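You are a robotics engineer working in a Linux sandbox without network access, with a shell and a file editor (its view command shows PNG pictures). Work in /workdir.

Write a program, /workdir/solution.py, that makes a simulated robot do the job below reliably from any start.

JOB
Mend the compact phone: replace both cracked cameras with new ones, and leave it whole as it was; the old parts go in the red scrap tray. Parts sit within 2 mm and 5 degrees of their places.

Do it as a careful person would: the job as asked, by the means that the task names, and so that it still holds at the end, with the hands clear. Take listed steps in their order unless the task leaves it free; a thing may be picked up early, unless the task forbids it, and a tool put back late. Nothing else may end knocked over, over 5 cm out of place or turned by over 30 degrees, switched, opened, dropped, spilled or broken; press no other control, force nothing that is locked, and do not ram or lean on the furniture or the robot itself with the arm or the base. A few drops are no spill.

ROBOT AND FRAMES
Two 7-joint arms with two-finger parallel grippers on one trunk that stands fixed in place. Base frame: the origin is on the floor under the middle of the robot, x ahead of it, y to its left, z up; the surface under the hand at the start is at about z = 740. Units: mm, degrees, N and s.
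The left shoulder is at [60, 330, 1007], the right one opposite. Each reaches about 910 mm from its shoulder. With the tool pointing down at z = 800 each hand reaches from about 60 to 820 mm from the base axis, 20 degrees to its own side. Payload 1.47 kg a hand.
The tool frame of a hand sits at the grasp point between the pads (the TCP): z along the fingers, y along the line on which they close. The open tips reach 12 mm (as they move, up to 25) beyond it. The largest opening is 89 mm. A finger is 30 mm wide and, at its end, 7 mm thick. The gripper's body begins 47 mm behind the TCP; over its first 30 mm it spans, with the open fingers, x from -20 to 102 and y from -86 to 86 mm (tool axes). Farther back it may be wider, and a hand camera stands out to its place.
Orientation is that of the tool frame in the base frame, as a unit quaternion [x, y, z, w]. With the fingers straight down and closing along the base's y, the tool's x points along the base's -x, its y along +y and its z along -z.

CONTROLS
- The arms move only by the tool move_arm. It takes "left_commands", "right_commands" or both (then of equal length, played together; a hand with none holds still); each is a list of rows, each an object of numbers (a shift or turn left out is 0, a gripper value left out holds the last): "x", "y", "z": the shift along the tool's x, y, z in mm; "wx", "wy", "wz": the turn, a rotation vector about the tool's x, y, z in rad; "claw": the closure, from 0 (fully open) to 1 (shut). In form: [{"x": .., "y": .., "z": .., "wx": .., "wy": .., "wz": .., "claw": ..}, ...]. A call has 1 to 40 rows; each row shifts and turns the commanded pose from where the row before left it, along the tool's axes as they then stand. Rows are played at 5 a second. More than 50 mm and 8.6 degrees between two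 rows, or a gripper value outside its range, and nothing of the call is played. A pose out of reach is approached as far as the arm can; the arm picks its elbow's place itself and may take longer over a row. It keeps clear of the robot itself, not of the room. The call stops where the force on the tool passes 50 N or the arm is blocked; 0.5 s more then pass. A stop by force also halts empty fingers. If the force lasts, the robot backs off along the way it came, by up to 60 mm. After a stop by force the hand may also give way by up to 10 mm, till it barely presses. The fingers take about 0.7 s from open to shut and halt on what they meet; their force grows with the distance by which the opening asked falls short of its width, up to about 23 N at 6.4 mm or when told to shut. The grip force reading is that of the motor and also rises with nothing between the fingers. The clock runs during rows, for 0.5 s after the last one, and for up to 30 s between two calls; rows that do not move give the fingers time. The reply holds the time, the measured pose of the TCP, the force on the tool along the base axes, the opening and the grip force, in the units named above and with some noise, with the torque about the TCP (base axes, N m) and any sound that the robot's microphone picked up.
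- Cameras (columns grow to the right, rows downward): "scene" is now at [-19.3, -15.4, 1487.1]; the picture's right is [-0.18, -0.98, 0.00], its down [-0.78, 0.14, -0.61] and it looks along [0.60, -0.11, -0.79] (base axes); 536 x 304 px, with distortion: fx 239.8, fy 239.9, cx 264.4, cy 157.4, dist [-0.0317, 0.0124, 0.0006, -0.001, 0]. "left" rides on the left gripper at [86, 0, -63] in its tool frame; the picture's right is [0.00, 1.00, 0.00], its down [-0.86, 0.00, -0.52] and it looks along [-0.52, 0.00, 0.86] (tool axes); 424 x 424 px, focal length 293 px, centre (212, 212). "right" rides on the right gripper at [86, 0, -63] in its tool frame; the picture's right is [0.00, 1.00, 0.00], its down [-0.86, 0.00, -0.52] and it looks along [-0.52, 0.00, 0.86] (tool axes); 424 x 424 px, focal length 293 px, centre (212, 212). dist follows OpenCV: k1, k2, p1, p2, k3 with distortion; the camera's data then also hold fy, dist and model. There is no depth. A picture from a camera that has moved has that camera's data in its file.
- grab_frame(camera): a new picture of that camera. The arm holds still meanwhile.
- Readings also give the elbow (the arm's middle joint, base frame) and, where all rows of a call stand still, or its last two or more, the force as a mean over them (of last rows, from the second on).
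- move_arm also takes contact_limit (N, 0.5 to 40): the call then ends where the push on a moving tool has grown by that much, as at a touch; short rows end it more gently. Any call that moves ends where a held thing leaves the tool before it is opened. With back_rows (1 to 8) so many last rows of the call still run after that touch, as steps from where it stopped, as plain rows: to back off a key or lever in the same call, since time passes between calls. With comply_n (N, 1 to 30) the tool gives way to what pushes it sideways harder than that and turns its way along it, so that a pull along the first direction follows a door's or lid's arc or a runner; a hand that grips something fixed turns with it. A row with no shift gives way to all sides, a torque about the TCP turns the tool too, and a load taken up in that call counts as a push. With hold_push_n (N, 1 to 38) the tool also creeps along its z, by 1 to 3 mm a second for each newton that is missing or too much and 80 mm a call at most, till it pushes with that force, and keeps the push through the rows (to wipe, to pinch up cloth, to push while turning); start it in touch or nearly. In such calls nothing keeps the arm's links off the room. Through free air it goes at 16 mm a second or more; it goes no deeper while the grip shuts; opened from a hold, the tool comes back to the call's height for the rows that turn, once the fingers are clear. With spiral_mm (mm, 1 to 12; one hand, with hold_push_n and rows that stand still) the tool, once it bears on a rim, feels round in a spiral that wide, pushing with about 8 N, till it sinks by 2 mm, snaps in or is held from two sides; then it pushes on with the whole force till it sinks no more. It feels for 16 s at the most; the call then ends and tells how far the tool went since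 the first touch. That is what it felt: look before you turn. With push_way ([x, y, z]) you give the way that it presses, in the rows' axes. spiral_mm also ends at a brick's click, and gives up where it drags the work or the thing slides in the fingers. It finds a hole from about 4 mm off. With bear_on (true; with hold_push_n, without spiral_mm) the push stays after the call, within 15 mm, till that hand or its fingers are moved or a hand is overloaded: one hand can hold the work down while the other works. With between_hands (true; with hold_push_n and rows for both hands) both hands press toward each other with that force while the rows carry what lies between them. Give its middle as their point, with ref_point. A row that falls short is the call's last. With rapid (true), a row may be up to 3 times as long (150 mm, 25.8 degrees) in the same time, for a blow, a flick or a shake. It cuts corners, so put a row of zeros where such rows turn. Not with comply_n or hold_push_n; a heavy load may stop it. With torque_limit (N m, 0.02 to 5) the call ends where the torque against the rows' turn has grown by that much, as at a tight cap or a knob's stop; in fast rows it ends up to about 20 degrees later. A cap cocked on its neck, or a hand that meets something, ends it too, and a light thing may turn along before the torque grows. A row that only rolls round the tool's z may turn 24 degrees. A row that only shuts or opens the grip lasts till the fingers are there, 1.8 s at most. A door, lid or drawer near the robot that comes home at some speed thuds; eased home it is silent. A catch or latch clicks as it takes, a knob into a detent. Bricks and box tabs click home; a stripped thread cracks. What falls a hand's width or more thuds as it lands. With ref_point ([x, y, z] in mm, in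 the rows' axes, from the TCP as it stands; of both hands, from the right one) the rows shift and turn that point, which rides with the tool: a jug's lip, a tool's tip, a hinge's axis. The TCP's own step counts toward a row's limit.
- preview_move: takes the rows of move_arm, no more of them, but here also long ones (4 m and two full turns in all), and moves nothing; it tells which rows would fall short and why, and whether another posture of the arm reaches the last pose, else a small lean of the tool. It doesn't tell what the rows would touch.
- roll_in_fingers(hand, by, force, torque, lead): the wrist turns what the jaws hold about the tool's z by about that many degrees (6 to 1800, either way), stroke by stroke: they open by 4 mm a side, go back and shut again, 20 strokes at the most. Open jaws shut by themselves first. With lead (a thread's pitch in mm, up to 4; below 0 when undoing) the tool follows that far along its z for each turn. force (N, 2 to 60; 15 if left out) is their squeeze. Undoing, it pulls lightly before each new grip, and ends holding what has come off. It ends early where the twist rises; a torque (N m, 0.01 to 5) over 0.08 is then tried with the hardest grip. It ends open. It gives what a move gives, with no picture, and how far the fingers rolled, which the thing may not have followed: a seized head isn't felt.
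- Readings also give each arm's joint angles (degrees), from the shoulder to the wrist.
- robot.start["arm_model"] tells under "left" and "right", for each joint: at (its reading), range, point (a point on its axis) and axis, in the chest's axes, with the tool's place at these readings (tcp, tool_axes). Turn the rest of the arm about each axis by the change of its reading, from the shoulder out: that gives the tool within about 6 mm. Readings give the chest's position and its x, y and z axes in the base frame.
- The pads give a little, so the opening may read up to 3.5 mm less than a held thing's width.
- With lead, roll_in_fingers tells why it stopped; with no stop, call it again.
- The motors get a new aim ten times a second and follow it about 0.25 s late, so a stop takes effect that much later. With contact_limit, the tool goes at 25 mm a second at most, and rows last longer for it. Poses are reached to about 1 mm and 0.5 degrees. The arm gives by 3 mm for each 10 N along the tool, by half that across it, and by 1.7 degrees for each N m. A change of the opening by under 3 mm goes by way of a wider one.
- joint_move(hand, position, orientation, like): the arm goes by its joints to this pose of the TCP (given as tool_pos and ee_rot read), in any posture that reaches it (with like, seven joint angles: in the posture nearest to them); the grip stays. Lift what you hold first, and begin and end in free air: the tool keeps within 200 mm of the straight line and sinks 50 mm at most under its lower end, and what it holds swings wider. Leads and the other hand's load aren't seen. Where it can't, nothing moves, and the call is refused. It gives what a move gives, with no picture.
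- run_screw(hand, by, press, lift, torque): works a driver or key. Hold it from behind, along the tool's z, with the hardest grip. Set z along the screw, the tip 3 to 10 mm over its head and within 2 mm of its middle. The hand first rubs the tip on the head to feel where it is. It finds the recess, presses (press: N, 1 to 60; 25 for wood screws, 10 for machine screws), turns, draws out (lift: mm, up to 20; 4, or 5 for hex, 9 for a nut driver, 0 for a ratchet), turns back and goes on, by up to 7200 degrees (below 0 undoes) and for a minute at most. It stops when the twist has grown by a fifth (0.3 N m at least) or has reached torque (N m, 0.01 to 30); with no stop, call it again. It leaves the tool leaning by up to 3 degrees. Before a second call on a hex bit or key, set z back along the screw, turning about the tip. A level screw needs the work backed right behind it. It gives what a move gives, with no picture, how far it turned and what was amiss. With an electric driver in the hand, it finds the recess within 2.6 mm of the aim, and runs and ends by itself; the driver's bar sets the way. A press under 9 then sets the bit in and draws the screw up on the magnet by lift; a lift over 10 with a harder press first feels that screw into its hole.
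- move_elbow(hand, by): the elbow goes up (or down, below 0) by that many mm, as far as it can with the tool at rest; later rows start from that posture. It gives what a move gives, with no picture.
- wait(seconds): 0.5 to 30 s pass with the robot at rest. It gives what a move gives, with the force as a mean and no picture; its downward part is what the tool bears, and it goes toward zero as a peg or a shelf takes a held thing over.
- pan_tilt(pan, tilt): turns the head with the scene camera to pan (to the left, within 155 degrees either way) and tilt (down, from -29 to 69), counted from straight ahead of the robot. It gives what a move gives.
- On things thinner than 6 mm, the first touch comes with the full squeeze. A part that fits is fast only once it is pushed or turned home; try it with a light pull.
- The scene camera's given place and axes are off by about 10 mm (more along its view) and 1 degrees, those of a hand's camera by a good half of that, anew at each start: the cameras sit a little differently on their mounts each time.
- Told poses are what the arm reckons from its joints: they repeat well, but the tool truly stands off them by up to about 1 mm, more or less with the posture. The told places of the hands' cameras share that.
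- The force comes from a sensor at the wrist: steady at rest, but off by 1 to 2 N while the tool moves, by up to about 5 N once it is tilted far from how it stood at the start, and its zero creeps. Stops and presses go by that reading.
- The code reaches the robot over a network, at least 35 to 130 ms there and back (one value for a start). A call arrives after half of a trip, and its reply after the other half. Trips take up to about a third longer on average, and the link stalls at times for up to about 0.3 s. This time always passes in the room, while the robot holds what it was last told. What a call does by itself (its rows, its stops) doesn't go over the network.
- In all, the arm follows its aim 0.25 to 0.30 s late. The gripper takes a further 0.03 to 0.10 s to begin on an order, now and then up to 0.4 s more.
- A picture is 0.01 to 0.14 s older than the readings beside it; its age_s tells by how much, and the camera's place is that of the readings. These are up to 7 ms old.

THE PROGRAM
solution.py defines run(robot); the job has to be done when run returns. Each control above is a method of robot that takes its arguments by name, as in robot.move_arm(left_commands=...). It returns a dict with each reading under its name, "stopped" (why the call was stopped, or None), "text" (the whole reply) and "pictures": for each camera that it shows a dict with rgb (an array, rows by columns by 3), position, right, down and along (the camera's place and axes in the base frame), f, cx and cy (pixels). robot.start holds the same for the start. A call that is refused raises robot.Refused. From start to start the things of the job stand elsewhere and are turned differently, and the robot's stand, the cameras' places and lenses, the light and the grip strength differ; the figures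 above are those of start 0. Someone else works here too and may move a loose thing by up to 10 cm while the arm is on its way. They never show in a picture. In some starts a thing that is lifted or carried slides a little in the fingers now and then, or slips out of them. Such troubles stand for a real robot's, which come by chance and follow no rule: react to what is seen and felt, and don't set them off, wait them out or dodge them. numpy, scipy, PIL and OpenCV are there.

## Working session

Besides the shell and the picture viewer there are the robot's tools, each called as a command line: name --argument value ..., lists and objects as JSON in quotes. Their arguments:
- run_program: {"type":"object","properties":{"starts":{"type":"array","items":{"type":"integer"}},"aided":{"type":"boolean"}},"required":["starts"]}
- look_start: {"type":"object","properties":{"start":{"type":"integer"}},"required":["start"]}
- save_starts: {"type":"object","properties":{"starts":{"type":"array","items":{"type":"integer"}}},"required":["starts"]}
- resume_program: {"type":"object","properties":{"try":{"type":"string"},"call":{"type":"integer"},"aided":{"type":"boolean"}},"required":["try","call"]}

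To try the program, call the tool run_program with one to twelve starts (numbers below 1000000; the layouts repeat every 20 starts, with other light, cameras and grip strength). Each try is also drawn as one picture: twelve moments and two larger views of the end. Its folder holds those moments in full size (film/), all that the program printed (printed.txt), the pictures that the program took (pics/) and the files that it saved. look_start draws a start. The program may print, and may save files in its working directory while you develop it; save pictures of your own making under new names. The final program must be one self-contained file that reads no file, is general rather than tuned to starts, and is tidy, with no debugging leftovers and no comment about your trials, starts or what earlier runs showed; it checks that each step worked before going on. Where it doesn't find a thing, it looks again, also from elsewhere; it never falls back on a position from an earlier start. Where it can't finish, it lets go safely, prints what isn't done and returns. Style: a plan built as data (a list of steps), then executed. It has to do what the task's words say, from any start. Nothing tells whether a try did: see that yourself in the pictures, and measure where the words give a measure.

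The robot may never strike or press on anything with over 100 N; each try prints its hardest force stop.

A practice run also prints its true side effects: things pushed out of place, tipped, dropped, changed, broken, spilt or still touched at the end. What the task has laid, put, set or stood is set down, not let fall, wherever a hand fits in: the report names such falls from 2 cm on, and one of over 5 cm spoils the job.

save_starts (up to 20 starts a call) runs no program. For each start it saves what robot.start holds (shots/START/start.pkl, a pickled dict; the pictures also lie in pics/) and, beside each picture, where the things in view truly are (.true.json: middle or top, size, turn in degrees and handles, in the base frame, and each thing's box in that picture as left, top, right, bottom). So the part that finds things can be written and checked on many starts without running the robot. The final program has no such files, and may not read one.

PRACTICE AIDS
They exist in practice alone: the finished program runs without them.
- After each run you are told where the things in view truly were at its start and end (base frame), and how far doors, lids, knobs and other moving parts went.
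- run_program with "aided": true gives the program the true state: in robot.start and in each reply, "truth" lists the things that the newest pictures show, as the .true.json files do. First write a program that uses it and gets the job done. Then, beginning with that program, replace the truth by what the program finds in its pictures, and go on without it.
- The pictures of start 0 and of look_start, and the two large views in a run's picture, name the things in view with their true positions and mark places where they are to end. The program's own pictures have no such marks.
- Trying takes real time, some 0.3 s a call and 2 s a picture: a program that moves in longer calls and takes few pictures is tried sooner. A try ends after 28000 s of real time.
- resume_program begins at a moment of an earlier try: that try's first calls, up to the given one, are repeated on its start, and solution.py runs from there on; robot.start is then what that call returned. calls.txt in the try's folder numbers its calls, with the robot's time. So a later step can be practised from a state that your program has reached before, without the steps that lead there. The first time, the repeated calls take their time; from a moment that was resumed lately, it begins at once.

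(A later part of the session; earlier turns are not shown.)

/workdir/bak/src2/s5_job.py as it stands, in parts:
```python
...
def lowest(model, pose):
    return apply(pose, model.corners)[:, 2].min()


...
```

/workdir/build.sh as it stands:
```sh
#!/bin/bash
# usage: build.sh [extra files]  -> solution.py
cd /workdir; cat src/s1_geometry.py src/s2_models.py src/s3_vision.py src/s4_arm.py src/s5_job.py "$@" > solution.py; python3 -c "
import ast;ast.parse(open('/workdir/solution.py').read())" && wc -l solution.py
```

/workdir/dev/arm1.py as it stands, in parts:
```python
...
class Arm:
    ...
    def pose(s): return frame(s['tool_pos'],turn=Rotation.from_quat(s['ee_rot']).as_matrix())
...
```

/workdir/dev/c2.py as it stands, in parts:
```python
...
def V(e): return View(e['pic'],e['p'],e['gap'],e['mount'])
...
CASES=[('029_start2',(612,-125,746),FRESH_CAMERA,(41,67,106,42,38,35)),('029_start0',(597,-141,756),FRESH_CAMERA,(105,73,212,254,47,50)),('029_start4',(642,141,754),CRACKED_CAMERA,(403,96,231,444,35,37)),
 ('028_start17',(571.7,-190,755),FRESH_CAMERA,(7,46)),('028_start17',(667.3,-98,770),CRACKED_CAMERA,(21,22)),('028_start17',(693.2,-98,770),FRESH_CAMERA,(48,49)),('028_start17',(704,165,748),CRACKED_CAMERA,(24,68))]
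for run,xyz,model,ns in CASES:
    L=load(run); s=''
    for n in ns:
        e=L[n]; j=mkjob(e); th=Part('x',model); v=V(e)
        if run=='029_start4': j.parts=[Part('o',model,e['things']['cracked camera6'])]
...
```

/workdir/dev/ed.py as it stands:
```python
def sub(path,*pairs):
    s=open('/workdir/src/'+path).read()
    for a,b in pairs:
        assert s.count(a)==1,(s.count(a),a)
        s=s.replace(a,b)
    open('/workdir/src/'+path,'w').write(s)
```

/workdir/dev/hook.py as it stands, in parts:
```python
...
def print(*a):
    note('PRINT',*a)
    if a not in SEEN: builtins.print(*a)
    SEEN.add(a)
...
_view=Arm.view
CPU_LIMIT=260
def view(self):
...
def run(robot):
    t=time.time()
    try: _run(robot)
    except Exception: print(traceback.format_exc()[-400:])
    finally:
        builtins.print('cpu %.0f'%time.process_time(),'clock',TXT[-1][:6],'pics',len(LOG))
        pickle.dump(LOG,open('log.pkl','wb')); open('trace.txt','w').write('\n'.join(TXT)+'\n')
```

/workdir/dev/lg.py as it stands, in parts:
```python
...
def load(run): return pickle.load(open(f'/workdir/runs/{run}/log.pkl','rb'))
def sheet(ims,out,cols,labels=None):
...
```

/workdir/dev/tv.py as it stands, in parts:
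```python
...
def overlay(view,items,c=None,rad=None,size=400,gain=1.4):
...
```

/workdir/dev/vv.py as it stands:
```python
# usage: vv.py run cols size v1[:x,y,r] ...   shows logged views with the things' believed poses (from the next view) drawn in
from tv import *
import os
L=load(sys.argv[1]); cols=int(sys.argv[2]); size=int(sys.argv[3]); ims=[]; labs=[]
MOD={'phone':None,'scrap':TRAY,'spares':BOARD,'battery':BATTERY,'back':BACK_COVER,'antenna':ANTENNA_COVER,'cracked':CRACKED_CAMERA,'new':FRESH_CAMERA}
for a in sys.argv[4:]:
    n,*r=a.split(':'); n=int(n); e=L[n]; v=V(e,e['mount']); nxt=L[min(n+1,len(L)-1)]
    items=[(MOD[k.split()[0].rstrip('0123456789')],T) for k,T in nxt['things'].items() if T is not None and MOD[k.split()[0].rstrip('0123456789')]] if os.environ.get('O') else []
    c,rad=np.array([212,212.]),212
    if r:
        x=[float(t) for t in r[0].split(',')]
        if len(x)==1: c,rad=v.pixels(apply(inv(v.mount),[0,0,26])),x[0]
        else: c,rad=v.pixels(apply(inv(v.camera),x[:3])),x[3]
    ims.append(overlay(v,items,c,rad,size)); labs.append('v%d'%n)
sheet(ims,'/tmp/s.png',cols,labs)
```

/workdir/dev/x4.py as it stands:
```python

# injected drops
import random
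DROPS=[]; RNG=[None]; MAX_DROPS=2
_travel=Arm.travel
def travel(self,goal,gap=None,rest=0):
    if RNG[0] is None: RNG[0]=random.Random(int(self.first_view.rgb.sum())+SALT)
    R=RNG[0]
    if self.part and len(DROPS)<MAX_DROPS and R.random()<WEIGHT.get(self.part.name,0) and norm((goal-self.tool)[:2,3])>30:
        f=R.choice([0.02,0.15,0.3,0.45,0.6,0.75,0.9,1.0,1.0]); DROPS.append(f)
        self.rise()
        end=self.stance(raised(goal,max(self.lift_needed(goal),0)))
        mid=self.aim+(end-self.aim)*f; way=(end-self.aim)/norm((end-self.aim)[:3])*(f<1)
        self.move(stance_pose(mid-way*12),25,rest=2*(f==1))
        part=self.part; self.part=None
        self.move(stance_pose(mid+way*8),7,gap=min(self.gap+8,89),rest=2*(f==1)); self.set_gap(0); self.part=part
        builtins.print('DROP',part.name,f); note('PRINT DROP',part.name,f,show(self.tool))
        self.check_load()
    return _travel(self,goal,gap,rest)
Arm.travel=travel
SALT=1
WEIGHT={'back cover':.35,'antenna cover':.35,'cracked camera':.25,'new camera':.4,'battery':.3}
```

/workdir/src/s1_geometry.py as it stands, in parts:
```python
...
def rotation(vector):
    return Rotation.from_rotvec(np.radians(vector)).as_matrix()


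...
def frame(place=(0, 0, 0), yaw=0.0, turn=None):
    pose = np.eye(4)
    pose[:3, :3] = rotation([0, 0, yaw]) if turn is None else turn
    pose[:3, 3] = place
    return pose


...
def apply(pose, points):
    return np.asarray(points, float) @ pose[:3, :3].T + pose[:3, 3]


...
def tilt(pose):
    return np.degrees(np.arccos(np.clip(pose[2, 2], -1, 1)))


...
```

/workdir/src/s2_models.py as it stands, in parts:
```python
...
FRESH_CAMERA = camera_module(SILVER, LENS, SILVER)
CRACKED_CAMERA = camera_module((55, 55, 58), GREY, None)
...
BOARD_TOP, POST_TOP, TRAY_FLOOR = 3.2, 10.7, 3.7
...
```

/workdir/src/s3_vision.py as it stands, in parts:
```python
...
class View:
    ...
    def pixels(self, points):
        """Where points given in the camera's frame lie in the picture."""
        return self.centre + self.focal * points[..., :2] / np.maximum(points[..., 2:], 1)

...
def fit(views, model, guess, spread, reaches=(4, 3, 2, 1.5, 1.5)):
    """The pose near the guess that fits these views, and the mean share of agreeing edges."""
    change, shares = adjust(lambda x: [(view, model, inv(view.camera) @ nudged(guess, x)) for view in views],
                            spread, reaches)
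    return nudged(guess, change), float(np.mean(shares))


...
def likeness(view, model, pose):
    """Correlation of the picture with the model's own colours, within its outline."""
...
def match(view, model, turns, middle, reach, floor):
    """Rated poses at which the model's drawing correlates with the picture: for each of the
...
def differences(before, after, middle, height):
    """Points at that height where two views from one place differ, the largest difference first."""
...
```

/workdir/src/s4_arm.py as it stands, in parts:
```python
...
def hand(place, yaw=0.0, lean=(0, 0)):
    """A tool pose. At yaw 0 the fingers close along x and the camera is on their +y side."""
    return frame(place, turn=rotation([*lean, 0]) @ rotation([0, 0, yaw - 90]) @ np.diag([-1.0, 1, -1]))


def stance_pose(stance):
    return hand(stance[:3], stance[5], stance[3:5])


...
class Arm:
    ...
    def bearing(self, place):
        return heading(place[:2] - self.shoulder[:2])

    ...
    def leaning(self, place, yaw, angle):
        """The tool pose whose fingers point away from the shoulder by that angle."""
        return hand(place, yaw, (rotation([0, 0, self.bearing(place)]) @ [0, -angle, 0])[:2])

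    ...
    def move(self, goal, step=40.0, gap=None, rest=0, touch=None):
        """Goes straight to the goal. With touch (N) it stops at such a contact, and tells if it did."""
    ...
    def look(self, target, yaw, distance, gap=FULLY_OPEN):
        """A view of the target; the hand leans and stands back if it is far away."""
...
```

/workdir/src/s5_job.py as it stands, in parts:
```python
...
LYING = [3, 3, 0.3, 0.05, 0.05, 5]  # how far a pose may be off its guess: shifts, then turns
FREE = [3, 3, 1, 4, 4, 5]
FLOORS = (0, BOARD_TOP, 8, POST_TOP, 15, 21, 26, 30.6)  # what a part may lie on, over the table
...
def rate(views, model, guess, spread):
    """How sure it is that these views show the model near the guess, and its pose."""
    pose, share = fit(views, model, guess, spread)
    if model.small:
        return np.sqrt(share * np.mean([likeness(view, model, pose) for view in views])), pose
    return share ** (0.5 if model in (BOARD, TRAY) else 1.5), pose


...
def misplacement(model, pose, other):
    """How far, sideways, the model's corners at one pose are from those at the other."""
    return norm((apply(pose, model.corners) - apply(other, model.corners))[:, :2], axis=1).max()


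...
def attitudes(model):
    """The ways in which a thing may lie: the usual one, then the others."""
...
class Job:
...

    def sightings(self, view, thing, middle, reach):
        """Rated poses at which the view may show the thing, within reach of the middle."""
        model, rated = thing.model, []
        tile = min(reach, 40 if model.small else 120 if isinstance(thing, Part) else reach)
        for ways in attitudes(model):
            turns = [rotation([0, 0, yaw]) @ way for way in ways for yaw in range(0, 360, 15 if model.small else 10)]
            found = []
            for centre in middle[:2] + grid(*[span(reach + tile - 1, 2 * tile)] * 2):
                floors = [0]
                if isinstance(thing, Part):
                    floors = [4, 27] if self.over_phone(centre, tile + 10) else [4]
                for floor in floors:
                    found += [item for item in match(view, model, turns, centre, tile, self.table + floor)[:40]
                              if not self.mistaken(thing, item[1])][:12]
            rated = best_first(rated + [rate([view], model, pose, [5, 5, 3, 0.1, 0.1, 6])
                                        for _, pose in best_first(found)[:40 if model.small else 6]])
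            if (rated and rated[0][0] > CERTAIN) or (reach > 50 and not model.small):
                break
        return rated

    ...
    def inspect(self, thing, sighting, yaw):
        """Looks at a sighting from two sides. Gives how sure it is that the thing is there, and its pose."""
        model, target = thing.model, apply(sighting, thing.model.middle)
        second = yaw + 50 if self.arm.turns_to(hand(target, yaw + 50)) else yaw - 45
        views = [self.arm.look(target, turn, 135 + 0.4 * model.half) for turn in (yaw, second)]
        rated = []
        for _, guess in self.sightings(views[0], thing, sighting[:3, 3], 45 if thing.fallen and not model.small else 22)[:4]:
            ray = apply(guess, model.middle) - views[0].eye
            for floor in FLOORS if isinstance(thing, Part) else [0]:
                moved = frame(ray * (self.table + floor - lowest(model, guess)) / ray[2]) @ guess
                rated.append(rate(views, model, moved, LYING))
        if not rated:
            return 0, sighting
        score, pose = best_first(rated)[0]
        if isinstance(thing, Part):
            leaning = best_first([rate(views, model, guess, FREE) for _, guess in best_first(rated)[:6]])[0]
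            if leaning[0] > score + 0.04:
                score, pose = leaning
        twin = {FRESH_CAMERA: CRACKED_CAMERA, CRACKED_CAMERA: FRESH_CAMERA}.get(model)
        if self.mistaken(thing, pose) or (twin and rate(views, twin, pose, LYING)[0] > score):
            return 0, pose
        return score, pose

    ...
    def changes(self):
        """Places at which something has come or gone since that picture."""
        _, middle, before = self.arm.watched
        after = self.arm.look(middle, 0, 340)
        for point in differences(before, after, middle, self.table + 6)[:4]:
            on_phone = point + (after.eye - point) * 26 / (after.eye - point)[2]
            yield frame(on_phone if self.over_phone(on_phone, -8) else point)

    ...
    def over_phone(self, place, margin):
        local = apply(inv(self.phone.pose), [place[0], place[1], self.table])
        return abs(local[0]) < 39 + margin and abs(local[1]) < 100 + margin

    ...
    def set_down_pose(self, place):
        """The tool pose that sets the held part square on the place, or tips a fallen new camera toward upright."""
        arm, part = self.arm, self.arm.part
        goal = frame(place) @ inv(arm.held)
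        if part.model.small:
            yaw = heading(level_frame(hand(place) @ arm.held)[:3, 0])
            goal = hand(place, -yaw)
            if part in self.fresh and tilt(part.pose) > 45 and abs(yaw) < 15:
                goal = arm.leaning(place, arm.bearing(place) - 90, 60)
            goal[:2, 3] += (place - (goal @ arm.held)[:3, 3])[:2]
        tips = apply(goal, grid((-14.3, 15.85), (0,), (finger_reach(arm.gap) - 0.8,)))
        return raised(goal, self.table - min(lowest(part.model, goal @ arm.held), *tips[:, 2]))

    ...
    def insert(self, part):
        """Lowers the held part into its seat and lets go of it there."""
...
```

```bash
cd /workdir; grep -A22 'DROP' runs/031_start5/trace.txt | cut -c1-175; echo; grep -A48 'DROP new' runs/031_start4/trace.txt | cut -c1-150; for s in 0 2 6; do echo == $s; grep -A9 -E 'DROP (new|crac)' runs/031_start$s/trace.txt | grep -E 'DROP|inspect|\*|confirm' | cut -c1-150; done
```

```text
  142  PRINT DROP cracked camera 0.15 T(692.6 -50.9 810.3 y81.0 t175.0)
  142 PRINT scrap the second cracked camera: the cracked camera slipped out of the fingers
  142 scrap cracked camera
  145  recheck -> scrap tray v28 True 0.97 T(729.7 186.0 740.0 y180.0 t0.1)
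  145  search cracked camera
  147      * cracked camera (691.0, -95.0, 772.0) 83.0 180
  152   sightings -> cracked camera v30 [[0.53 T(694.5 -100.4 753.6 y-95.1 t118.0)] [0.50 T(693.6 -86.2 778.8 y-90.3 t118.0)]]
  152   inspect -> cracked camera at [692.8 -91.5 772.8]: [0.42 T(700.8 -113.5 756.5 y84.9 t118.0)]
  160   sightings -> cracked camera v32 [[0.12 T(927.8 227.1 744.8 y107.7 t0.0)] [0.12 T(928.4 225.4 745.0 y-91.9 t0.0)]]
  160   inspect -> cracked camera at [937.6 241.9 746.8]: [0.11 T(915.5 222.4 755.8 y-90.6 t0.0)]
  166   sightings -> cracked camera v34 [[0.27 T(990.3 167.8 751.0 y-117.4 t90.0)] [0.10 T(988.1 155.5 745.4 y-36.3 t0.0)]]
  166   inspect -> cracked camera at [965.8 175.9 746.8]: [0 T(984.0 166.7 755.3 y-113.9 t90.0)]
  173   sightings -> cracked camera v36 [[0.43 T(985.5 140.9 751.8 y-95.4 t90.0)] [0.42 T(980.6 124.8 751.3 y-41.8 t118.0)]]
  173   inspect -> cracked camera at [986.  119.9 746.8]: [0.38 T(973.4 138.1 763.5 y147.3 t118.0)]
  173   confirm -> cracked camera False -1.00 T(694.7 -49.2 780.2 y-9.4 t4.9)
  178   sightings -> cracked camera v38 [[0.52 T(672.2 -166.0 751.3 y2.9 t90.0)] [0.48 T(596.9 -161.3 768.4 y107.2 t0.0)]]
  193   sightings -> cracked camera v39 [[0.34 T(679.6 -148.9 771.8 y-174.7 t90.0)] [0.33 T(671.6 -145.7 742.4 y-87.6 t0.0)]]
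  193   inspect -> cracked camera at [ 672.2 -166.   751.3]: [0.28 T(680.4 -155.5 758.1 y-178.7 t90.0)]
  193   confirm -> cracked camera False -1.00 T(694.7 -49.2 780.2 y-9.4 t4.9)
  201   sightings -> cracked camera v41 [[0.20 T(581.0 -139.6 751.7 y111.5 t90.0)] [0.19 T(580.9 -141.0 751.8 y90.3 t118.0)]]
  201   inspect -> cracked camera at [ 596.9 -161.3  768.4]: [0 T(580.4 -140.9 747.3 y158.1 t90.0)]
  201   confirm -> cracked camera False -1.00 T(694.7 -49.2 780.2 y-9.4 t4.9)
  207   sightings -> cracked camera v43 [[0.49 T(670.5 -59.4 749.1 y-0.5 t90.0)] [0.45 T(656.2 -71.2 741.2 y90.5 t0.0)]]

  205   PRINT DROP new camera 0.02 T(637.5 -297.5 805.7 y58.3 t179.8)
  205 PRINT fit the first new camera: the new camera slipped out of the fingers
  205 fit_in new camera
  205  search new camera
  207      * fresh camera (622.0, -334.0, 748.0) 42.0 180
  213   sightings -> new camera v43 [[0.42 T(714.6 -414.8 753.8 y-0.1 t180.0)] [0.38 T(694.3 -414.6 753.9 y-0.0 t180.0)]]
  213   inspect -> new camera at [ 697.5 -425.1  746. ]: [0.39 T(704.0 -438.2 758.8 y-179.6 t180.0)]
  219   sightings -> new camera v45 [[0.88 T(625.8 -331.2 752.0 y-47.4 t180.0)] [0.68 T(625.4 -337.5 745.2 y-54.1 t180.0)]]
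  219   inspect -> new camera at [ 632.6 -321.2  746. ]: [0.85 T(625.9 -331.2 751.9 y-47.8 t180.0)]
  226   sightings -> new camera v47 [[0.34 T(414.2 -95.5 752.2 y0.3 t180.0)] [0.23 T(415.2 -96.1 751.3 y-2.9 t118.0)]]
  226   inspect -> new camera at [ 432.8 -119.7  746. ]: [0.24 T(414.0 -94.5 751.3 y0.2 t180.0)]
  234   sightings -> new camera v49 [[0.54 T(857.5 -48.2 750.2 y-13.5 t118.0)] [0.51 T(855.5 -47.7 751.8 y-5.1 t118.0)]]
  234   inspect -> new camera at [836.8 -54.8 746. ]: [0.39 T(849.3 -43.5 762.7 y-1.1 t118.0)]
  234   confirm -> new camera True -1.00 T(625.9 -331.2 751.9 y-47.8 t180.0)
  234  grasp new camera
  245   recheck -> new camera v51 True 0.82 T(626.7 -330.6 751.8 y-49.1 t180.0)
  250   feel_down -> 0.30 xy [-0.2 -0.1] F [0.6, -0.4, 0.3] gap 27.6
  251   set_gap -> 12.8 F [0.6, -0.2, 0.2]
  254  lay_down [right right]
  262   ~ right hand out of reach,  row 12 (row 12: joint 5 at its end (1 is at the shoulder); short F [0.3, -0.5, 0.6] z 776.4
  264   feel_down -> 6.02 xy [ 1.6 -0. ] F [0.3, -0.5, 0.4] gap 12.8
  270   ~ right hand out of reach,  row 13 (row 13: joint 5 at its end (1 is at the shoulder); short F [0.5, -0.5, 0.3] z 772.8
  272   feel_down -> 2.22 xy [0.7 0.4] F [0.4, -0.4, 0.4] gap 12.8
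  274   set_gap -> 24.8 F [0.4, -0.4, 0.4]
  275  unfold -> [130.6, 77.9, -73.2, 159.3, 165.0, 50.8, -87.1]
  279     * fresh camera (467.0, -136.0, 750.0) -155.0 121
  281  sightings -> new camera v52 [[0.66 T(462.4 -137.7 748.7 y119.1 t118.0)] [0.59 T(461.4 -136.7 749.5 y109.1 t118.0)]]
  281  inspect -> new camera at [ 462.4 -137.9  747.7]: [0.74 T(461.8 -138.3 747.9 y114.9 t120.8)]
  281  confirm -> new camera True -1.00 T(461.8 -138.3 747.9 y114.9 t120.8)
  281  grasp new camera
  289   recheck -> new camera v55 True 0.70 T(462.1 -138.1 747.9 y116.4 t120.8)
  294   feel_down -> -0.47 xy [0.1 0.1] F [0.3, -0.5, 0.1] gap 27.6
  296   set_gap -> 13.2 F [0.4, -0.6, 0.2]
  299  lay_down [right right]
  304   ~ right hand out of reach,  row 13 (row 13: joint 5 at its end (1 is at the shoulder); short F [0.0, -1.1, 0.4] z 773.3
  307   feel_down -> 2.09 xy [0.7 0.7] F [0.0, -0.7, 0.2] gap 13.2
  308   set_gap -> 24.8 F [-0.1, -0.7, 0.3]
  314  unfold -> [13.6, -2.3, -9.7, 117.3, -0.4, 64.8, -86.0]
  317     * fresh camera (455.0, -141.0, 744.0) 25.0 0
  319  sightings -> new camera v56 [[0.87 T(459.3 -139.2 740.6 y115.2 t0.0)] [0.87 T(459.3 -139.2 740.6 y115.4 t0.0)]]
  319  inspect -> new camera at [ 462.4 -137.8  746.5]: [0.86 T(459.3 -139.7 740.0 y115.6 t0.0)]
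  319  confirm -> new camera True -1.00 T(459.3 -139.7 740.0 y115.6 t0.0)
  319  grasp new camera
  326   recheck -> new camera v59 True 0.84 T(459.2 -139.4 740.1 y115.9 t0.0)
  332   feel_down -> -0.85 xy [-0.2  0.2] F [0.3, -0.1, 0.3] gap 27.6
  333   set_gap -> 13.2 F [0.4, -0.5, 0.0]
  334   ~ gap 13.2 -> 12.8 at [ 459.  -139.2  772.4]
  336  lay_down [right right]
  344   feel_down -> -0.44 xy [0.1 0.1] F [0.4, -0.4, 0.5] gap 12.8
== 0
  203   PRINT DROP new camera 1.0 T(592.9 -102.9 805.2 y89.7 t179.7)
  205      * fresh camera (593.0, -97.0, 772.0) -90.0 0
  210   inspect -> new camera at [ 528.7 -295.9  745.8]: [0.38 T(528.9 -279.4 747.9 y-5.0 t180.0)]
  217   inspect -> new camera at [592.7 -97.4 771.8]: [0.78 T(592.9 -103.2 766.4 y-0.9 t0.0)]
== 2
  157  PRINT DROP cracked camera 0.45 T(690.9 35.9 808.8 y66.6 t166.6)
  161      * cracked camera (697.0, 28.0, 770.0) -115.0 13
  166   inspect -> cracked camera at [694.4  30.5 771.9]: [0.76 T(694.7 22.4 766.0 y-23.5 t9.7)]
  173   inspect -> cracked camera at [693.2 -94.6 771.9]: [0.40 T(701.5 -119.3 747.6 y89.3 t118.0)]
== 6
  230   PRINT DROP new camera 1.0 T(666.9 -103.3 805.0 y90.1 t179.7)
  232      * fresh camera (667.0, -98.0, 772.0) -90.0 0
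  237   inspect -> new camera at [ 520.7 -146.4  745. ]: [0.40 T(516.4 -129.5 747.1 y10.5 t180.0)]
  244   inspect -> new camera at [667.3 -99.3 771. ]: [0.80 T(667.1 -103.2 767.1 y-0.2 t0.5)]
```

```bash
cd /workdir/dev; python3 vv.py 031_start5 4 300 29:691,-95,772,50 30:691,-95,772,70 31:691,-95,772,70 26:691,-95,772,50
```

```text
(no output)
```

View /tmp/s.png

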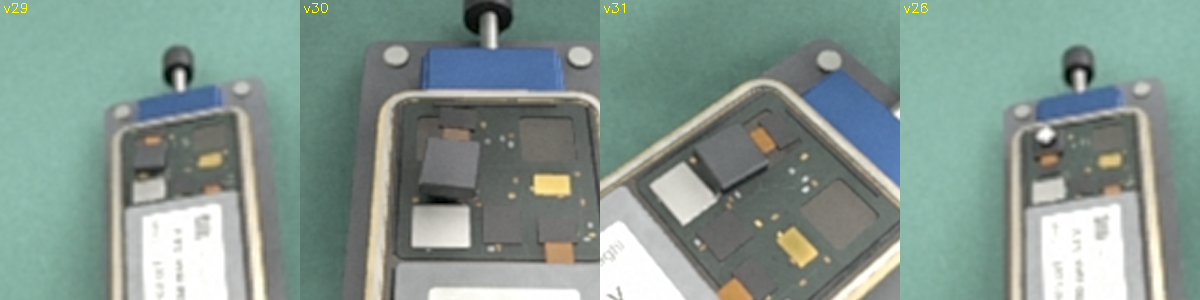

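```bash
cd /workdir/dev; python3 - <<'E'
import sys; sys.path.insert(0,'/workdir/dev')
exec(open('/workdir/dev/c2.py').read().split('CASES=')[0])
from tv import overlay
from lg import sheet
L=load('031_start5'); ims=[]; vs=[V(L[30]),V(L[31])]
M=CRACKED_CAMERA
for yaw in (-7,):
    R=rotation([0,0,yaw])@rotation([180,0,0]); g=frame(np.array([691,-95,772.])-R@[0,4.8,4.07],turn=R)
    for v in vs:
        p,sh=fit([v],M,g,LYING); print(p[:3,3],sh,likeness(v,M,p))
        c=apply(inv(v.camera),[691,-95,772]); ims.append(overlay(v,[(M,p)],v.pixels(c),22*293/c[2],300))
        uv=v.pixels(apply(inv(v.camera),apply(p,[[0,0,0],[0,13,0.9],[0,8.5,2],[12,0,8]]))); print([v.rgb[int(b),int(a)] for a,b in uv])
    print(rate(vs,M,g,LYING)[0],rate(vs,M,g,FREE)[0])
for v in vs:
    f=match(v,M,[rotation([0,0,y])@w for ws in attitudes(M) for w in ws for y in range(0,360,15)],np.array([692.8,-91.5]),22,740.3+27)
    print([(k,round(s,2)) for k,(s,q) in enumerate(f) if tilt(q)>170 and misplacement(M,q,p)<4][:3],[round(s,2) for s,q in f[:12]])
    f=match(v,M,[rotation([0,0,y])@w for ws in attitudes(M) for w in ws for y in range(0,360,15)],np.array([692.8,-91.5]),10,740.3+27)
    print([(k,round(s,2)) for k,(s,q) in enumerate(f) if tilt(q)>170 and misplacement(M,q,p)<4][:3],[round(s,2) for s,q in f[:12]])
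sheet(ims,'/tmp/s.png',4)
E
```

```text
[690.91 -92.01 776.05] 0.45364971616211097 0.2001071274280548
[array([91., 90., 91.], dtype=float32), array([55., 55., 53.], dtype=float32), array([60., 50., 43.], dtype=float32), array([46., 48., 46.], dtype=float32)]
[691.54 -89.27 776.03] 0.646334722094392 0.9114250540733337
[array([82., 85., 85.], dtype=float32), array([68., 68., 68.], dtype=float32), array([155., 102.,  49.], dtype=float32), array([53., 58., 55.], dtype=float32)]
0.7244000304622106 0.6652542778112552
[(244, np.float32(0.33))] [np.float32(0.52), np.float32(0.5), np.float32(0.49), np.float32(0.49), np.float32(0.48), np.float32(0.48), np.float32(0.47), np.float32(0.46), np.float32(0.46), np.float32(0.46), np.float32(0.46), np.float32(0.46)]
[(102, np.float32(0.38)), (182, np.float32(0.32))] [np.float32(0.55), np.float32(0.53), np.float32(0.52), np.float32(0.5), np.float32(0.49), np.float32(0.49), np.float32(0.48), np.float32(0.48), np.float32(0.48), np.float32(0.47), np.float32(0.47), np.float32(0.47)]
[(0, np.float32(0.5)), (20, np.float32(0.41))] [np.float32(0.5), np.float32(0.46), np.float32(0.45), np.float32(0.45), np.float32(0.44), np.float32(0.44), np.float32(0.43), np.float32(0.43), np.float32(0.43), np.float32(0.42), np.float32(0.42), np.float32(0.42)]
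[(0, np.float32(0.56)), (2, np.float32(0.49))] [np.float32(0.56), np.float32(0.5), np.float32(0.49), np.float32(0.48), np.float32(0.47), np.float32(0.46), np.float32(0.46), np.float32(0.45), np.float32(0.44), np.float32(0.43), np.float32(0.43), np.float32(0.42)]
```

```bash
cd /workdir/dev; python3 - <<'E'
s=open('c2.py').read()
s=s.replace("CASES=[","CASES=[('031_start5',(691,-95,772),CRACKED_CAMERA,(30,31)),('031_start2',(697,28,770),CRACKED_CAMERA,(30,31)),('031_start4',(622,-334,748),FRESH_CAMERA,(45,46)),")
s=s.replace("for run,xyz,model,ns in CASES:","for run,xyz,model,ns in CASES:\n    if len(sys.argv)>1:\n        if model is not CRACKED_CAMERA: continue\n        model.solids[0].colour[:]=float(sys.argv[1])")
open('c2.py','w').write(s)
E
(python3 c2.py 56 > /tmp/a.txt &  python3 c2.py 75 > /tmp/b.txt; wait); cat /tmp/a.txt; echo; cat /tmp/b.txt;  python3 c2.py 90
```

```text
_start5  | v30 - bad 0.53 | v31 #0 0.78 t180 bad 0.46
_start2  | v30 - bad 0.00 | v31 - bad 0.48
_start4  | v403 #0 0.54 t118 bad 0.24 | v96 #0 0.63 t118 bad 0.26 | v231 #0 0.63 t118 bad 0.32 | v444 #0 0.69 t118 bad 0.40 | v35 #0 0.68 t118 bad 0.41 | v37 #0 0.59 t118 bad 0.38
start17  | v21 #0 0.80 t0 bad 0.39 | v22 #0 0.74 t0 bad 0.38
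start17  | v24 #0 0.81 t0 bad 0.60 | v68 #0 0.81 t0 bad 0.59

_start5  | v30 - bad 0.68 | v31 #0 0.75 t180 bad 0.57
_start2  | v30 - bad 0.00 | v31 - bad 0.46
_start4  | v403 #0 0.55 t118 bad 0.28 | v96 #0 0.64 t118 bad 0.29 | v231 #0 0.63 t118 bad 0.40 | v444 #0 0.70 t118 bad 0.25 | v35 #0 0.69 t118 bad 0.46 | v37 #0 0.62 t118 bad 0.42
start17  | v21 #0 0.77 t0 bad 0.41 | v22 #0 0.75 t0 bad 0.41
start17  | v24 #0 0.78 t0 bad 0.57 | v68 #0 0.78 t0 bad 0.57
_start5  | v30 #4 0.61 t180 bad 0.69 | v31 #0 0.72 t180 bad 0.59
_start2  | v30 - bad 0.00 | v31 - bad 0.46
_start4  | v403 #0 0.56 t118 bad 0.28 | v96 #0 0.63 t118 bad 0.42 | v231 #0 0.63 t118 bad 0.39 | v444 #0 0.69 t118 bad 0.24 | v35 #0 0.70 t118 bad 0.49 | v37 #0 0.63 t118 bad 0.39
start17  | v21 #0 0.74 t0 bad 0.42 | v22 #0 0.75 t0 bad 0.42
start17  | v24 #0 0.75 t0 bad 0.54 | v68 #0 0.75 t0 bad 0.54
```

```bash
cd /workdir/dev; python3 - <<'E'
from ed import sub
sub('s5_job.py',
("""        for _, guess in self.sightings(views[0], thing, sighting[:3, 3], 45 if thing.fallen and not model.small else 22)[:4]:
            ray = apply(guess, model.middle) - views[0].eye
            for floor in FLOORS if isinstance(thing, Part) else [0]:
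                moved = frame(ray * (self.table + floor - lowest(model, guess)) / ray[2]) @ guess
                rated.append(rate(views, model, moved, LYING))
""","""        for view in views if thing.fallen else views[:1]:
            for _, guess in self.sightings(view, thing, sighting[:3, 3], 22 if model.small else 45)[:4]:
                ray = apply(guess, model.middle) - view.eye
                for floor in FLOORS:
                    moved = frame(ray * (self.table + floor - lowest(model, guess)) / ray[2]) @ guess
                    if self.may_lie(thing, apply(moved, model.middle), floor):
                        rated.append(rate(views, model, moved, LYING))
"""),
("""    def sightings(self""",'''    def may_lie(self, thing, place, floor):
        """Whether the thing can lie at that place on something of that height."""
        if not thing.model.small:
            return floor == 0 or isinstance(thing, Part)
        return floor > 20 if self.over_phone(place, -13) else floor <= POST_TOP or self.over_phone(place, 5)

    def sightings(self'''),
("""        _, middle, before = self.arm.watched
        after = self.arm.look(middle, 0, 340)
        for point in differences(before, after, middle, self.table + 6)[:4]:
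""","""        part, middle, before = self.arm.watched
        after = self.arm.look(middle, 0, 340)
        points = differences(before, after, middle, self.table + 6)
        for point in [point for point in points if norm((point - part.pose[:3, 3])[:2]) < 170][:4]:
"""),
("""            if part in self.fresh and tilt(part.pose) > 45 and abs(yaw) < 15:
                goal = arm.leaning(place, arm.bearing(place) - 90, 60)
""","""            if part in self.fresh and arm is self.right and tilt(part.pose) > 45 and abs(yaw) < 15:
                goal = hand(place, lean=(60, 0))
"""))
s=open('x4.py').read()
s=s.replace("""        self.move(stance_pose(mid-way*12),25,rest=2*(f==1))
""","""        if R.random()<P_LEAN:
            a=R.uniform(0,6.28); m=R.uniform(10,30 if self.part.model.small else 12); mid[3:5]+=m*np.cos(a),m*np.sin(a); mid[2]+=4; mid[5]+=R.uniform(-15,15)
        self.move(stance_pose(mid-way*12),25,rest=2*(f==1))
""")
s=s.replace("SALT=1","SALT=2; P_LEAN=0.6").replace("MAX_DROPS=2","MAX_DROPS=3").replace("[0.02,0.15,0.3,0.45,0.6,0.75,0.9,1.0,1.0]","[0.02,0.15,0.3,0.45,0.6,0.75,0.9,1.0] if self.part.model.small else [0.02,0.1,0.2,0.3,0.45,0.6,0.75,0.9]")
s=s.replace("'back cover':.35,'antenna cover':.35,'cracked camera':.25,'new camera':.4","'back cover':.5,'antenna cover':.3,'cracked camera':.25,'new camera':.55")
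open('x4.py','w').write(s)
s=open('hook.py').read().replace("CPU_LIMIT=260","CPU_LIMIT=230").replace("print(traceback.format_exc()[-400:])","print(traceback.format_exc()[-(40 if 'dev limit' in traceback.format_exc()[-30:] else 600):])")
open('hook.py','w').write(s)
E
cd ..; ./build.sh dev/hook.py dev/x4.py
```

```text
1367 solution.py
```

run_program --starts '[1,5,7,8,9,11,12,13]' --aided true

```text
start 1: the program ran to its end; ended at 481 s after 345 calls; force stops 0; side effects: none; picture: runs/032_start1/film.png
truly, at the start (base frame, mm): fresh camera middle [618.0, -360.0, 755.0], turned -57.0 degrees; fresh camera middle [660.0, -333.0, 755.0], turned -57.0 degrees; back cover middle [630.0, -100.0, 771.0], turned -90.0 degrees; cracked camera middle [643.0, -147.0, 771.0], turned -90.0 degrees; mend scrap top [680.0, 135.0, 744.0], turned -90.0 degrees; red scrap tray middle [680.0, 135.0, 750.0], turned -90.0 degrees; spares board middle [641.0, -350.0, 745.0], turned -57.0 degrees; screen window middle [620.0, 378.0, 752.0], turned -90.0 degrees; front cover middle [538.0, 410.0, 749.0], turned -90.0 degrees; call keypad middle [695.0, 368.0, 754.0], turned -90.0 degrees; fascia parts board middle [610.0, 410.0, 745.0], turned -90.0 degrees; number keypad middle [620.0, 446.0, 754.0], turned -90.0 degrees
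truly, at the end (base frame, mm): back cover middle [630.0, -100.0, 771.0], turned -90.0 degrees; cracked camera middle [654.0, 150.0, 748.0], turned -141.0 degrees; mend scrap top [680.0, 135.0, 744.0], turned -90.0 degrees; front cover middle [538.0, 410.0, 749.0], turned -90.0 degrees; back shell middle [525.0, 615.0, 745.0], turned -90.0 degrees; number keypad middle [620.0, 446.0, 754.0], turned -90.0 degrees; screen window middle [620.0, 378.0, 752.0], turned -90.0 degrees; fascia parts board middle [610.0, 410.0, 745.0], turned -90.0 degrees; spares board middle [641.0, -350.0, 745.0], turned -57.0 degrees
DROP back cover 0.2
take off the back cover: the back cover slipped out of the fingers
DROP new camera 1.0
fit the first new camera: the new camera slipped out of the fingers
DROP new camera 0.75
fit the back cover: the back cover has not snapped in
The phone is mended.
cpu 55 clock   481  pics 83

start 5: the program ran to its end; ended at 485 s after 265 calls; force stops 0; side effects: none; picture: runs/032_start5/film.png
truly, at the start (base frame, mm): fresh camera middle [528.0, -224.0, 755.0], turned -100.0 degrees; fresh camera middle [577.0, -233.0, 755.0], turned -100.0 degrees; back cover middle [680.0, -50.0, 771.0], turned -90.0 degrees; mend scrap top [730.0, 185.0, 744.0], turned -90.0 degrees; spares board middle [552.0, -233.0, 745.0], turned -100.0 degrees; red scrap tray middle [730.0, 185.0, 750.0], turned -90.0 degrees; front cover middle [588.0, 460.0, 749.0], turned -90.0 degrees; screen window middle [670.0, 428.0, 752.0], turned -90.0 degrees
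truly, at the end (base frame, mm): grey battery middle [680.0, -42.0, 769.0], turned -90.0 degrees; fresh camera middle [528.0, -224.0, 755.0], turned -100.0 degrees; antenna cover middle [582.0, 58.0, 742.0], turned -90.0 degrees; back cover middle [576.0, -50.0, 745.0], turned -90.0 degrees; cracked camera middle [774.0, 51.0, 744.0], turned -180.0 degrees; mend scrap top [730.0, 185.0, 744.0], turned -90.0 degrees; front cover middle [588.0, 460.0, 749.0], turned -90.0 degrees; spares board middle [552.0, -233.0, 745.0], turned -100.0 degrees
DROP cracked camera 0.02
scrap the second cracked camera: the cracked camera slipped out of the fingers
scrap the second cracked camera: the cracked camera lies out of reach
Not done: scrap the second cracked camera; see that the battery is fast; fit the first new camera; fit the second new camera; fit the antenna cover; fit the back cover; see that the first cracked camera is in the tray; see that the second cracked camera is in the tray
cpu 135 clock   485  pics 101

start 7: the program ran to its end; ended at 535 s after 361 calls; force stops 0; side effects: none; picture: runs/032_start7/film.png
truly, at the start (base frame, mm): fresh camera middle [633.0, -324.0, 755.0], turned -111.0 degrees; fresh camera middle [679.0, -343.0, 755.0], turned -111.0 degrees; back cover middle [680.0, -150.0, 771.0], turned -90.0 degrees; mend scrap top [730.0, 85.0, 744.0], turned -90.0 degrees; red scrap tray middle [730.0, 85.0, 750.0], turned -90.0 degrees; front cover middle [588.0, 360.0, 749.0], turned -90.0 degrees; spares board middle [654.0, -338.0, 745.0], turned -111.0 degrees; screen window middle [670.0, 328.0, 752.0], turned -90.0 degrees
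truly, at the end (base frame, mm): back cover middle [680.0, -150.0, 771.0], turned -90.0 degrees; mend scrap top [730.0, 85.0, 744.0], turned -90.0 degrees; front cover middle [588.0, 360.0, 749.0], turned -90.0 degrees; back shell middle [575.0, 565.0, 745.0], turned -90.0 degrees
DROP back cover 0.1
take off the back cover: the back cover slipped out of the fingers
scrap the second cracked camera: the tray has been moved
DROP cracked camera 0.3
DROP new camera 0.15
fit the first new camera: the new camera slipped out of the fingers
The phone is mended.
cpu 66 clock   535  pics 93

start 8: the program ran to its end; ended at 504 s after 338 calls; force stops 0; side effects: none; picture: runs/032_start8/film.png
truly, at the start (base frame, mm): fresh camera middle [656.0, -227.0, 755.0], turned -119.0 degrees; fresh camera middle [699.0, -251.0, 755.0], turned -119.0 degrees; back cover middle [680.0, -50.0, 771.0], turned -90.0 degrees; mend scrap top [730.0, 185.0, 744.0], turned -90.0 degrees; spares board middle [675.0, -243.0, 745.0], turned -119.0 degrees; red scrap tray middle [730.0, 185.0, 750.0], turned -90.0 degrees
truly, at the end (base frame, mm): grey battery middle [680.0, -42.0, 769.0], turned -90.0 degrees; back cover middle [680.0, -50.0, 771.0], turned -90.0 degrees; cracked camera middle [691.0, 155.0, 750.0], turned 128.0 degrees; mend scrap top [730.0, 186.0, 744.0], turned -90.0 degrees; front cover middle [588.0, 460.0, 749.0], turned -90.0 degrees
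DROP back cover 0.45
take off the back cover: the back cover slipped out of the fingers
DROP back cover 0.9
DROP cracked camera 0.6
scrap the first cracked camera: the cracked camera slipped out of the fingers
The phone is mended.
cpu 80 clock   504  pics 84

start 9: the program ran to its end; ended at 358 s after 158 calls; force stops 0; side effects: none; picture: runs/032_start9/film.png
truly, at the start (base frame, mm): fresh camera middle [518.0, -273.0, 755.0], turned -59.0 degrees; fresh camera middle [561.0, -248.0, 755.0], turned -59.0 degrees; back cover middle [680.0, -50.0, 771.0], turned -90.0 degrees; mend scrap top [730.0, 185.0, 744.0], turned -90.0 degrees; spares board middle [541.0, -265.0, 745.0], turned -59.0 degrees
truly, at the end (base frame, mm): grey battery middle [680.0, -42.0, 769.0], turned -90.0 degrees; fresh camera middle [518.0, -273.0, 755.0], turned -59.0 degrees; antenna cover middle [680.0, -91.0, 770.0], turned -90.0 degrees; back cover middle [609.0, -61.0, 745.0], turned -88.0 degrees; mend scrap top [730.0, 185.0, 744.0], turned -90.0 degrees; front cover middle [588.0, 460.0, 749.0], turned -90.0 degrees; spares board middle [541.0, -265.0, 745.0], turned -59.0 degrees
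DROP back cover 0.75
take off the back cover: the back cover slipped out of the fingers
take off the back cover: the fingers do not get down to the back cover
Not done: take off the back cover; take off the antenna cover; scrap the first cracked camera; scrap the second cracked camera; see that the battery is fast; fit the first new camera; fit the second new camera; fit the antenna cover; fit the back cover; see that the first cracked camera is in the tray; see that the second cracked camera is in the tray
cpu 130 clock   358  pics 41

start 11: the program ran to its end; ended at 411 s after 292 calls; force stops 0; side effects: none; picture: runs/032_start11/film.png
truly, at the start (base frame, mm): fresh camera middle [544.0, -304.0, 755.0], turned -74.0 degrees; fresh camera middle [593.0, -290.0, 755.0], turned -74.0 degrees; back cover middle [630.0, -50.0, 771.0], turned -90.0 degrees; mend scrap top [680.0, 185.0, 744.0], turned -90.0 degrees; spares board middle [570.0, -302.0, 745.0], turned -74.0 degrees; red scrap tray middle [680.0, 185.0, 750.0], turned -90.0 degrees
truly, at the end (base frame, mm): back cover middle [630.0, -50.0, 771.0], turned -90.0 degrees; mend scrap top [680.0, 185.0, 744.0], turned -90.0 degrees; front cover middle [538.0, 460.0, 749.0], turned -90.0 degrees; spares board middle [570.0, -302.0, 745.0], turned -74.0 degrees; screen window middle [620.0, 428.0, 752.0], turned -90.0 degrees; number keypad middle [620.0, 496.0, 754.0], turned -90.0 degrees; fascia parts board middle [610.0, 460.0, 745.0], turned -90.0 degrees; back shell middle [525.0, 665.0, 745.0], turned -90.0 degrees
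DROP new camera 0.6
fit the first new camera: the new camera slipped out of the fingers
DROP new camera 0.6
The phone is mended.
cpu 39 clock   411  pics 72

start 12: the program ran to its end; ended at 474 s after 157 calls; force stops 0; side effects: none; picture: runs/032_start12/film.png
truly, at the start (base frame, mm): fresh camera middle [486.0, -322.0, 755.0], turned -81.0 degrees; fresh camera middle [536.0, -315.0, 755.0], turned -81.0 degrees; back cover middle [580.0, -100.0, 771.0], turned -90.0 degrees; cracked camera middle [567.0, -147.0, 771.0], turned -90.0 degrees; cracked camera middle [593.0, -147.0, 771.0], turned -90.0 degrees; mend scrap top [630.0, 135.0, 744.0], turned -90.0 degrees; red scrap tray middle [630.0, 135.0, 750.0], turned -90.0 degrees; spares board middle [512.0, -323.0, 745.0], turned -81.0 degrees; screen window middle [570.0, 378.0, 752.0], turned -90.0 degrees; front cover middle [488.0, 410.0, 749.0], turned -90.0 degrees; fascia parts board middle [560.0, 410.0, 745.0], turned -90.0 degrees
truly, at the end (base frame, mm): grey battery middle [580.0, -92.0, 769.0], turned -90.0 degrees; fresh camera middle [486.0, -322.0, 755.0], turned -81.0 degrees; fresh camera middle [536.0, -315.0, 755.0], turned -81.0 degrees; antenna cover middle [580.0, -141.0, 770.0], turned -90.0 degrees; back cover middle [618.0, -104.0, 762.0], turned -94.0 degrees; cracked camera middle [567.0, -147.0, 771.0], turned -90.0 degrees; cracked camera middle [593.0, -147.0, 771.0], turned -90.0 degrees; mend scrap top [630.0, 135.0, 744.0], turned -90.0 degrees; red scrap tray middle [630.0, 135.0, 750.0], turned -90.0 degrees; front cover middle [488.0, 410.0, 749.0], turned -90.0 degrees; number keypad middle [570.0, 446.0, 754.0], turned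 -90.0 degrees; screen window middle [570.0, 378.0, 752.0], turned -90.0 degrees; fascia parts board middle [560.0, 410.0, 745.0], turned -90.0 degrees; back shell middle [475.0, 615.0, 745.0], turned -90.0 degrees; compact phone leaflet middle [870.0, -188.0, 873.0], turned -80.0 degrees; spares board middle [512.0, -323.0, 745.0], turned -81.0 degrees
DROP back cover 0.02
take off the back cover: the back cover slipped out of the fingers
take off the back cover: the back cover was not found
^^^^^^^^^^^^^^^
RuntimeError: dev limit

cpu 233 clock   474  pics 72

start 13: the program ran to its end; ended at 394 s after 293 calls; force stops 0; side effects: none; picture: runs/032_start13/film.png
truly, at the start (base frame, mm): fresh camera middle [461.0, -170.0, 755.0], turned -57.0 degrees; fresh camera middle [503.0, -143.0, 755.0], turned -57.0 degrees; back cover middle [580.0, -50.0, 771.0], turned -90.0 degrees; cracked camera middle [567.0, -97.0, 771.0], turned -90.0 degrees; cracked camera middle [593.0, -97.0, 771.0], turned -90.0 degrees; mend scrap top [630.0, 185.0, 744.0], turned -90.0 degrees; red scrap tray middle [630.0, 185.0, 750.0], turned -90.0 degrees; spares board middle [485.0, -161.0, 745.0], turned -57.0 degrees; screen window middle [570.0, 428.0, 752.0], turned -90.0 degrees; front cover middle [488.0, 460.0, 749.0], turned -90.0 degrees; call keypad middle [645.0, 418.0, 754.0], turned -90.0 degrees; fascia parts board middle [560.0, 460.0, 745.0], turned -90.0 degrees; number keypad middle [570.0, 496.0, 754.0], turned -90.0 degrees
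truly, at the end (base frame, mm): back cover middle [580.0, -50.0, 771.0], turned -90.0 degrees; cracked camera middle [605.0, 163.0, 748.0], turned -138.0 degrees; cracked camera middle [604.0, 199.0, 748.0], turned -153.0 degrees; mend scrap top [630.0, 185.0, 744.0], turned -90.0 degrees; front cover middle [488.0, 460.0, 749.0], turned -90.0 degrees; screen window middle [570.0, 428.0, 752.0], turned -90.0 degrees; number keypad middle [570.0, 496.0, 754.0], turned -90.0 degrees; fascia parts board middle [560.0, 460.0, 745.0], turned -90.0 degrees; back shell middle [475.0, 665.0, 745.0], turned -90.0 degrees; call keypad middle [645.0, 418.0, 754.0], turned -90.0 degrees; small screen middle [645.0, 488.0, 753.0], turned -90.0 degrees; spares board middle [485.0, -161.0, 745.0], turned -57.0 degrees
DROP back cover 0.9
take off the back cover: the back cover slipped out of the fingers
DROP cracked camera 0.45
scrap the first cracked camera: the cracked camera slipped out of the fingers
The phone is mended.
cpu 59 clock   394  pics 73
```

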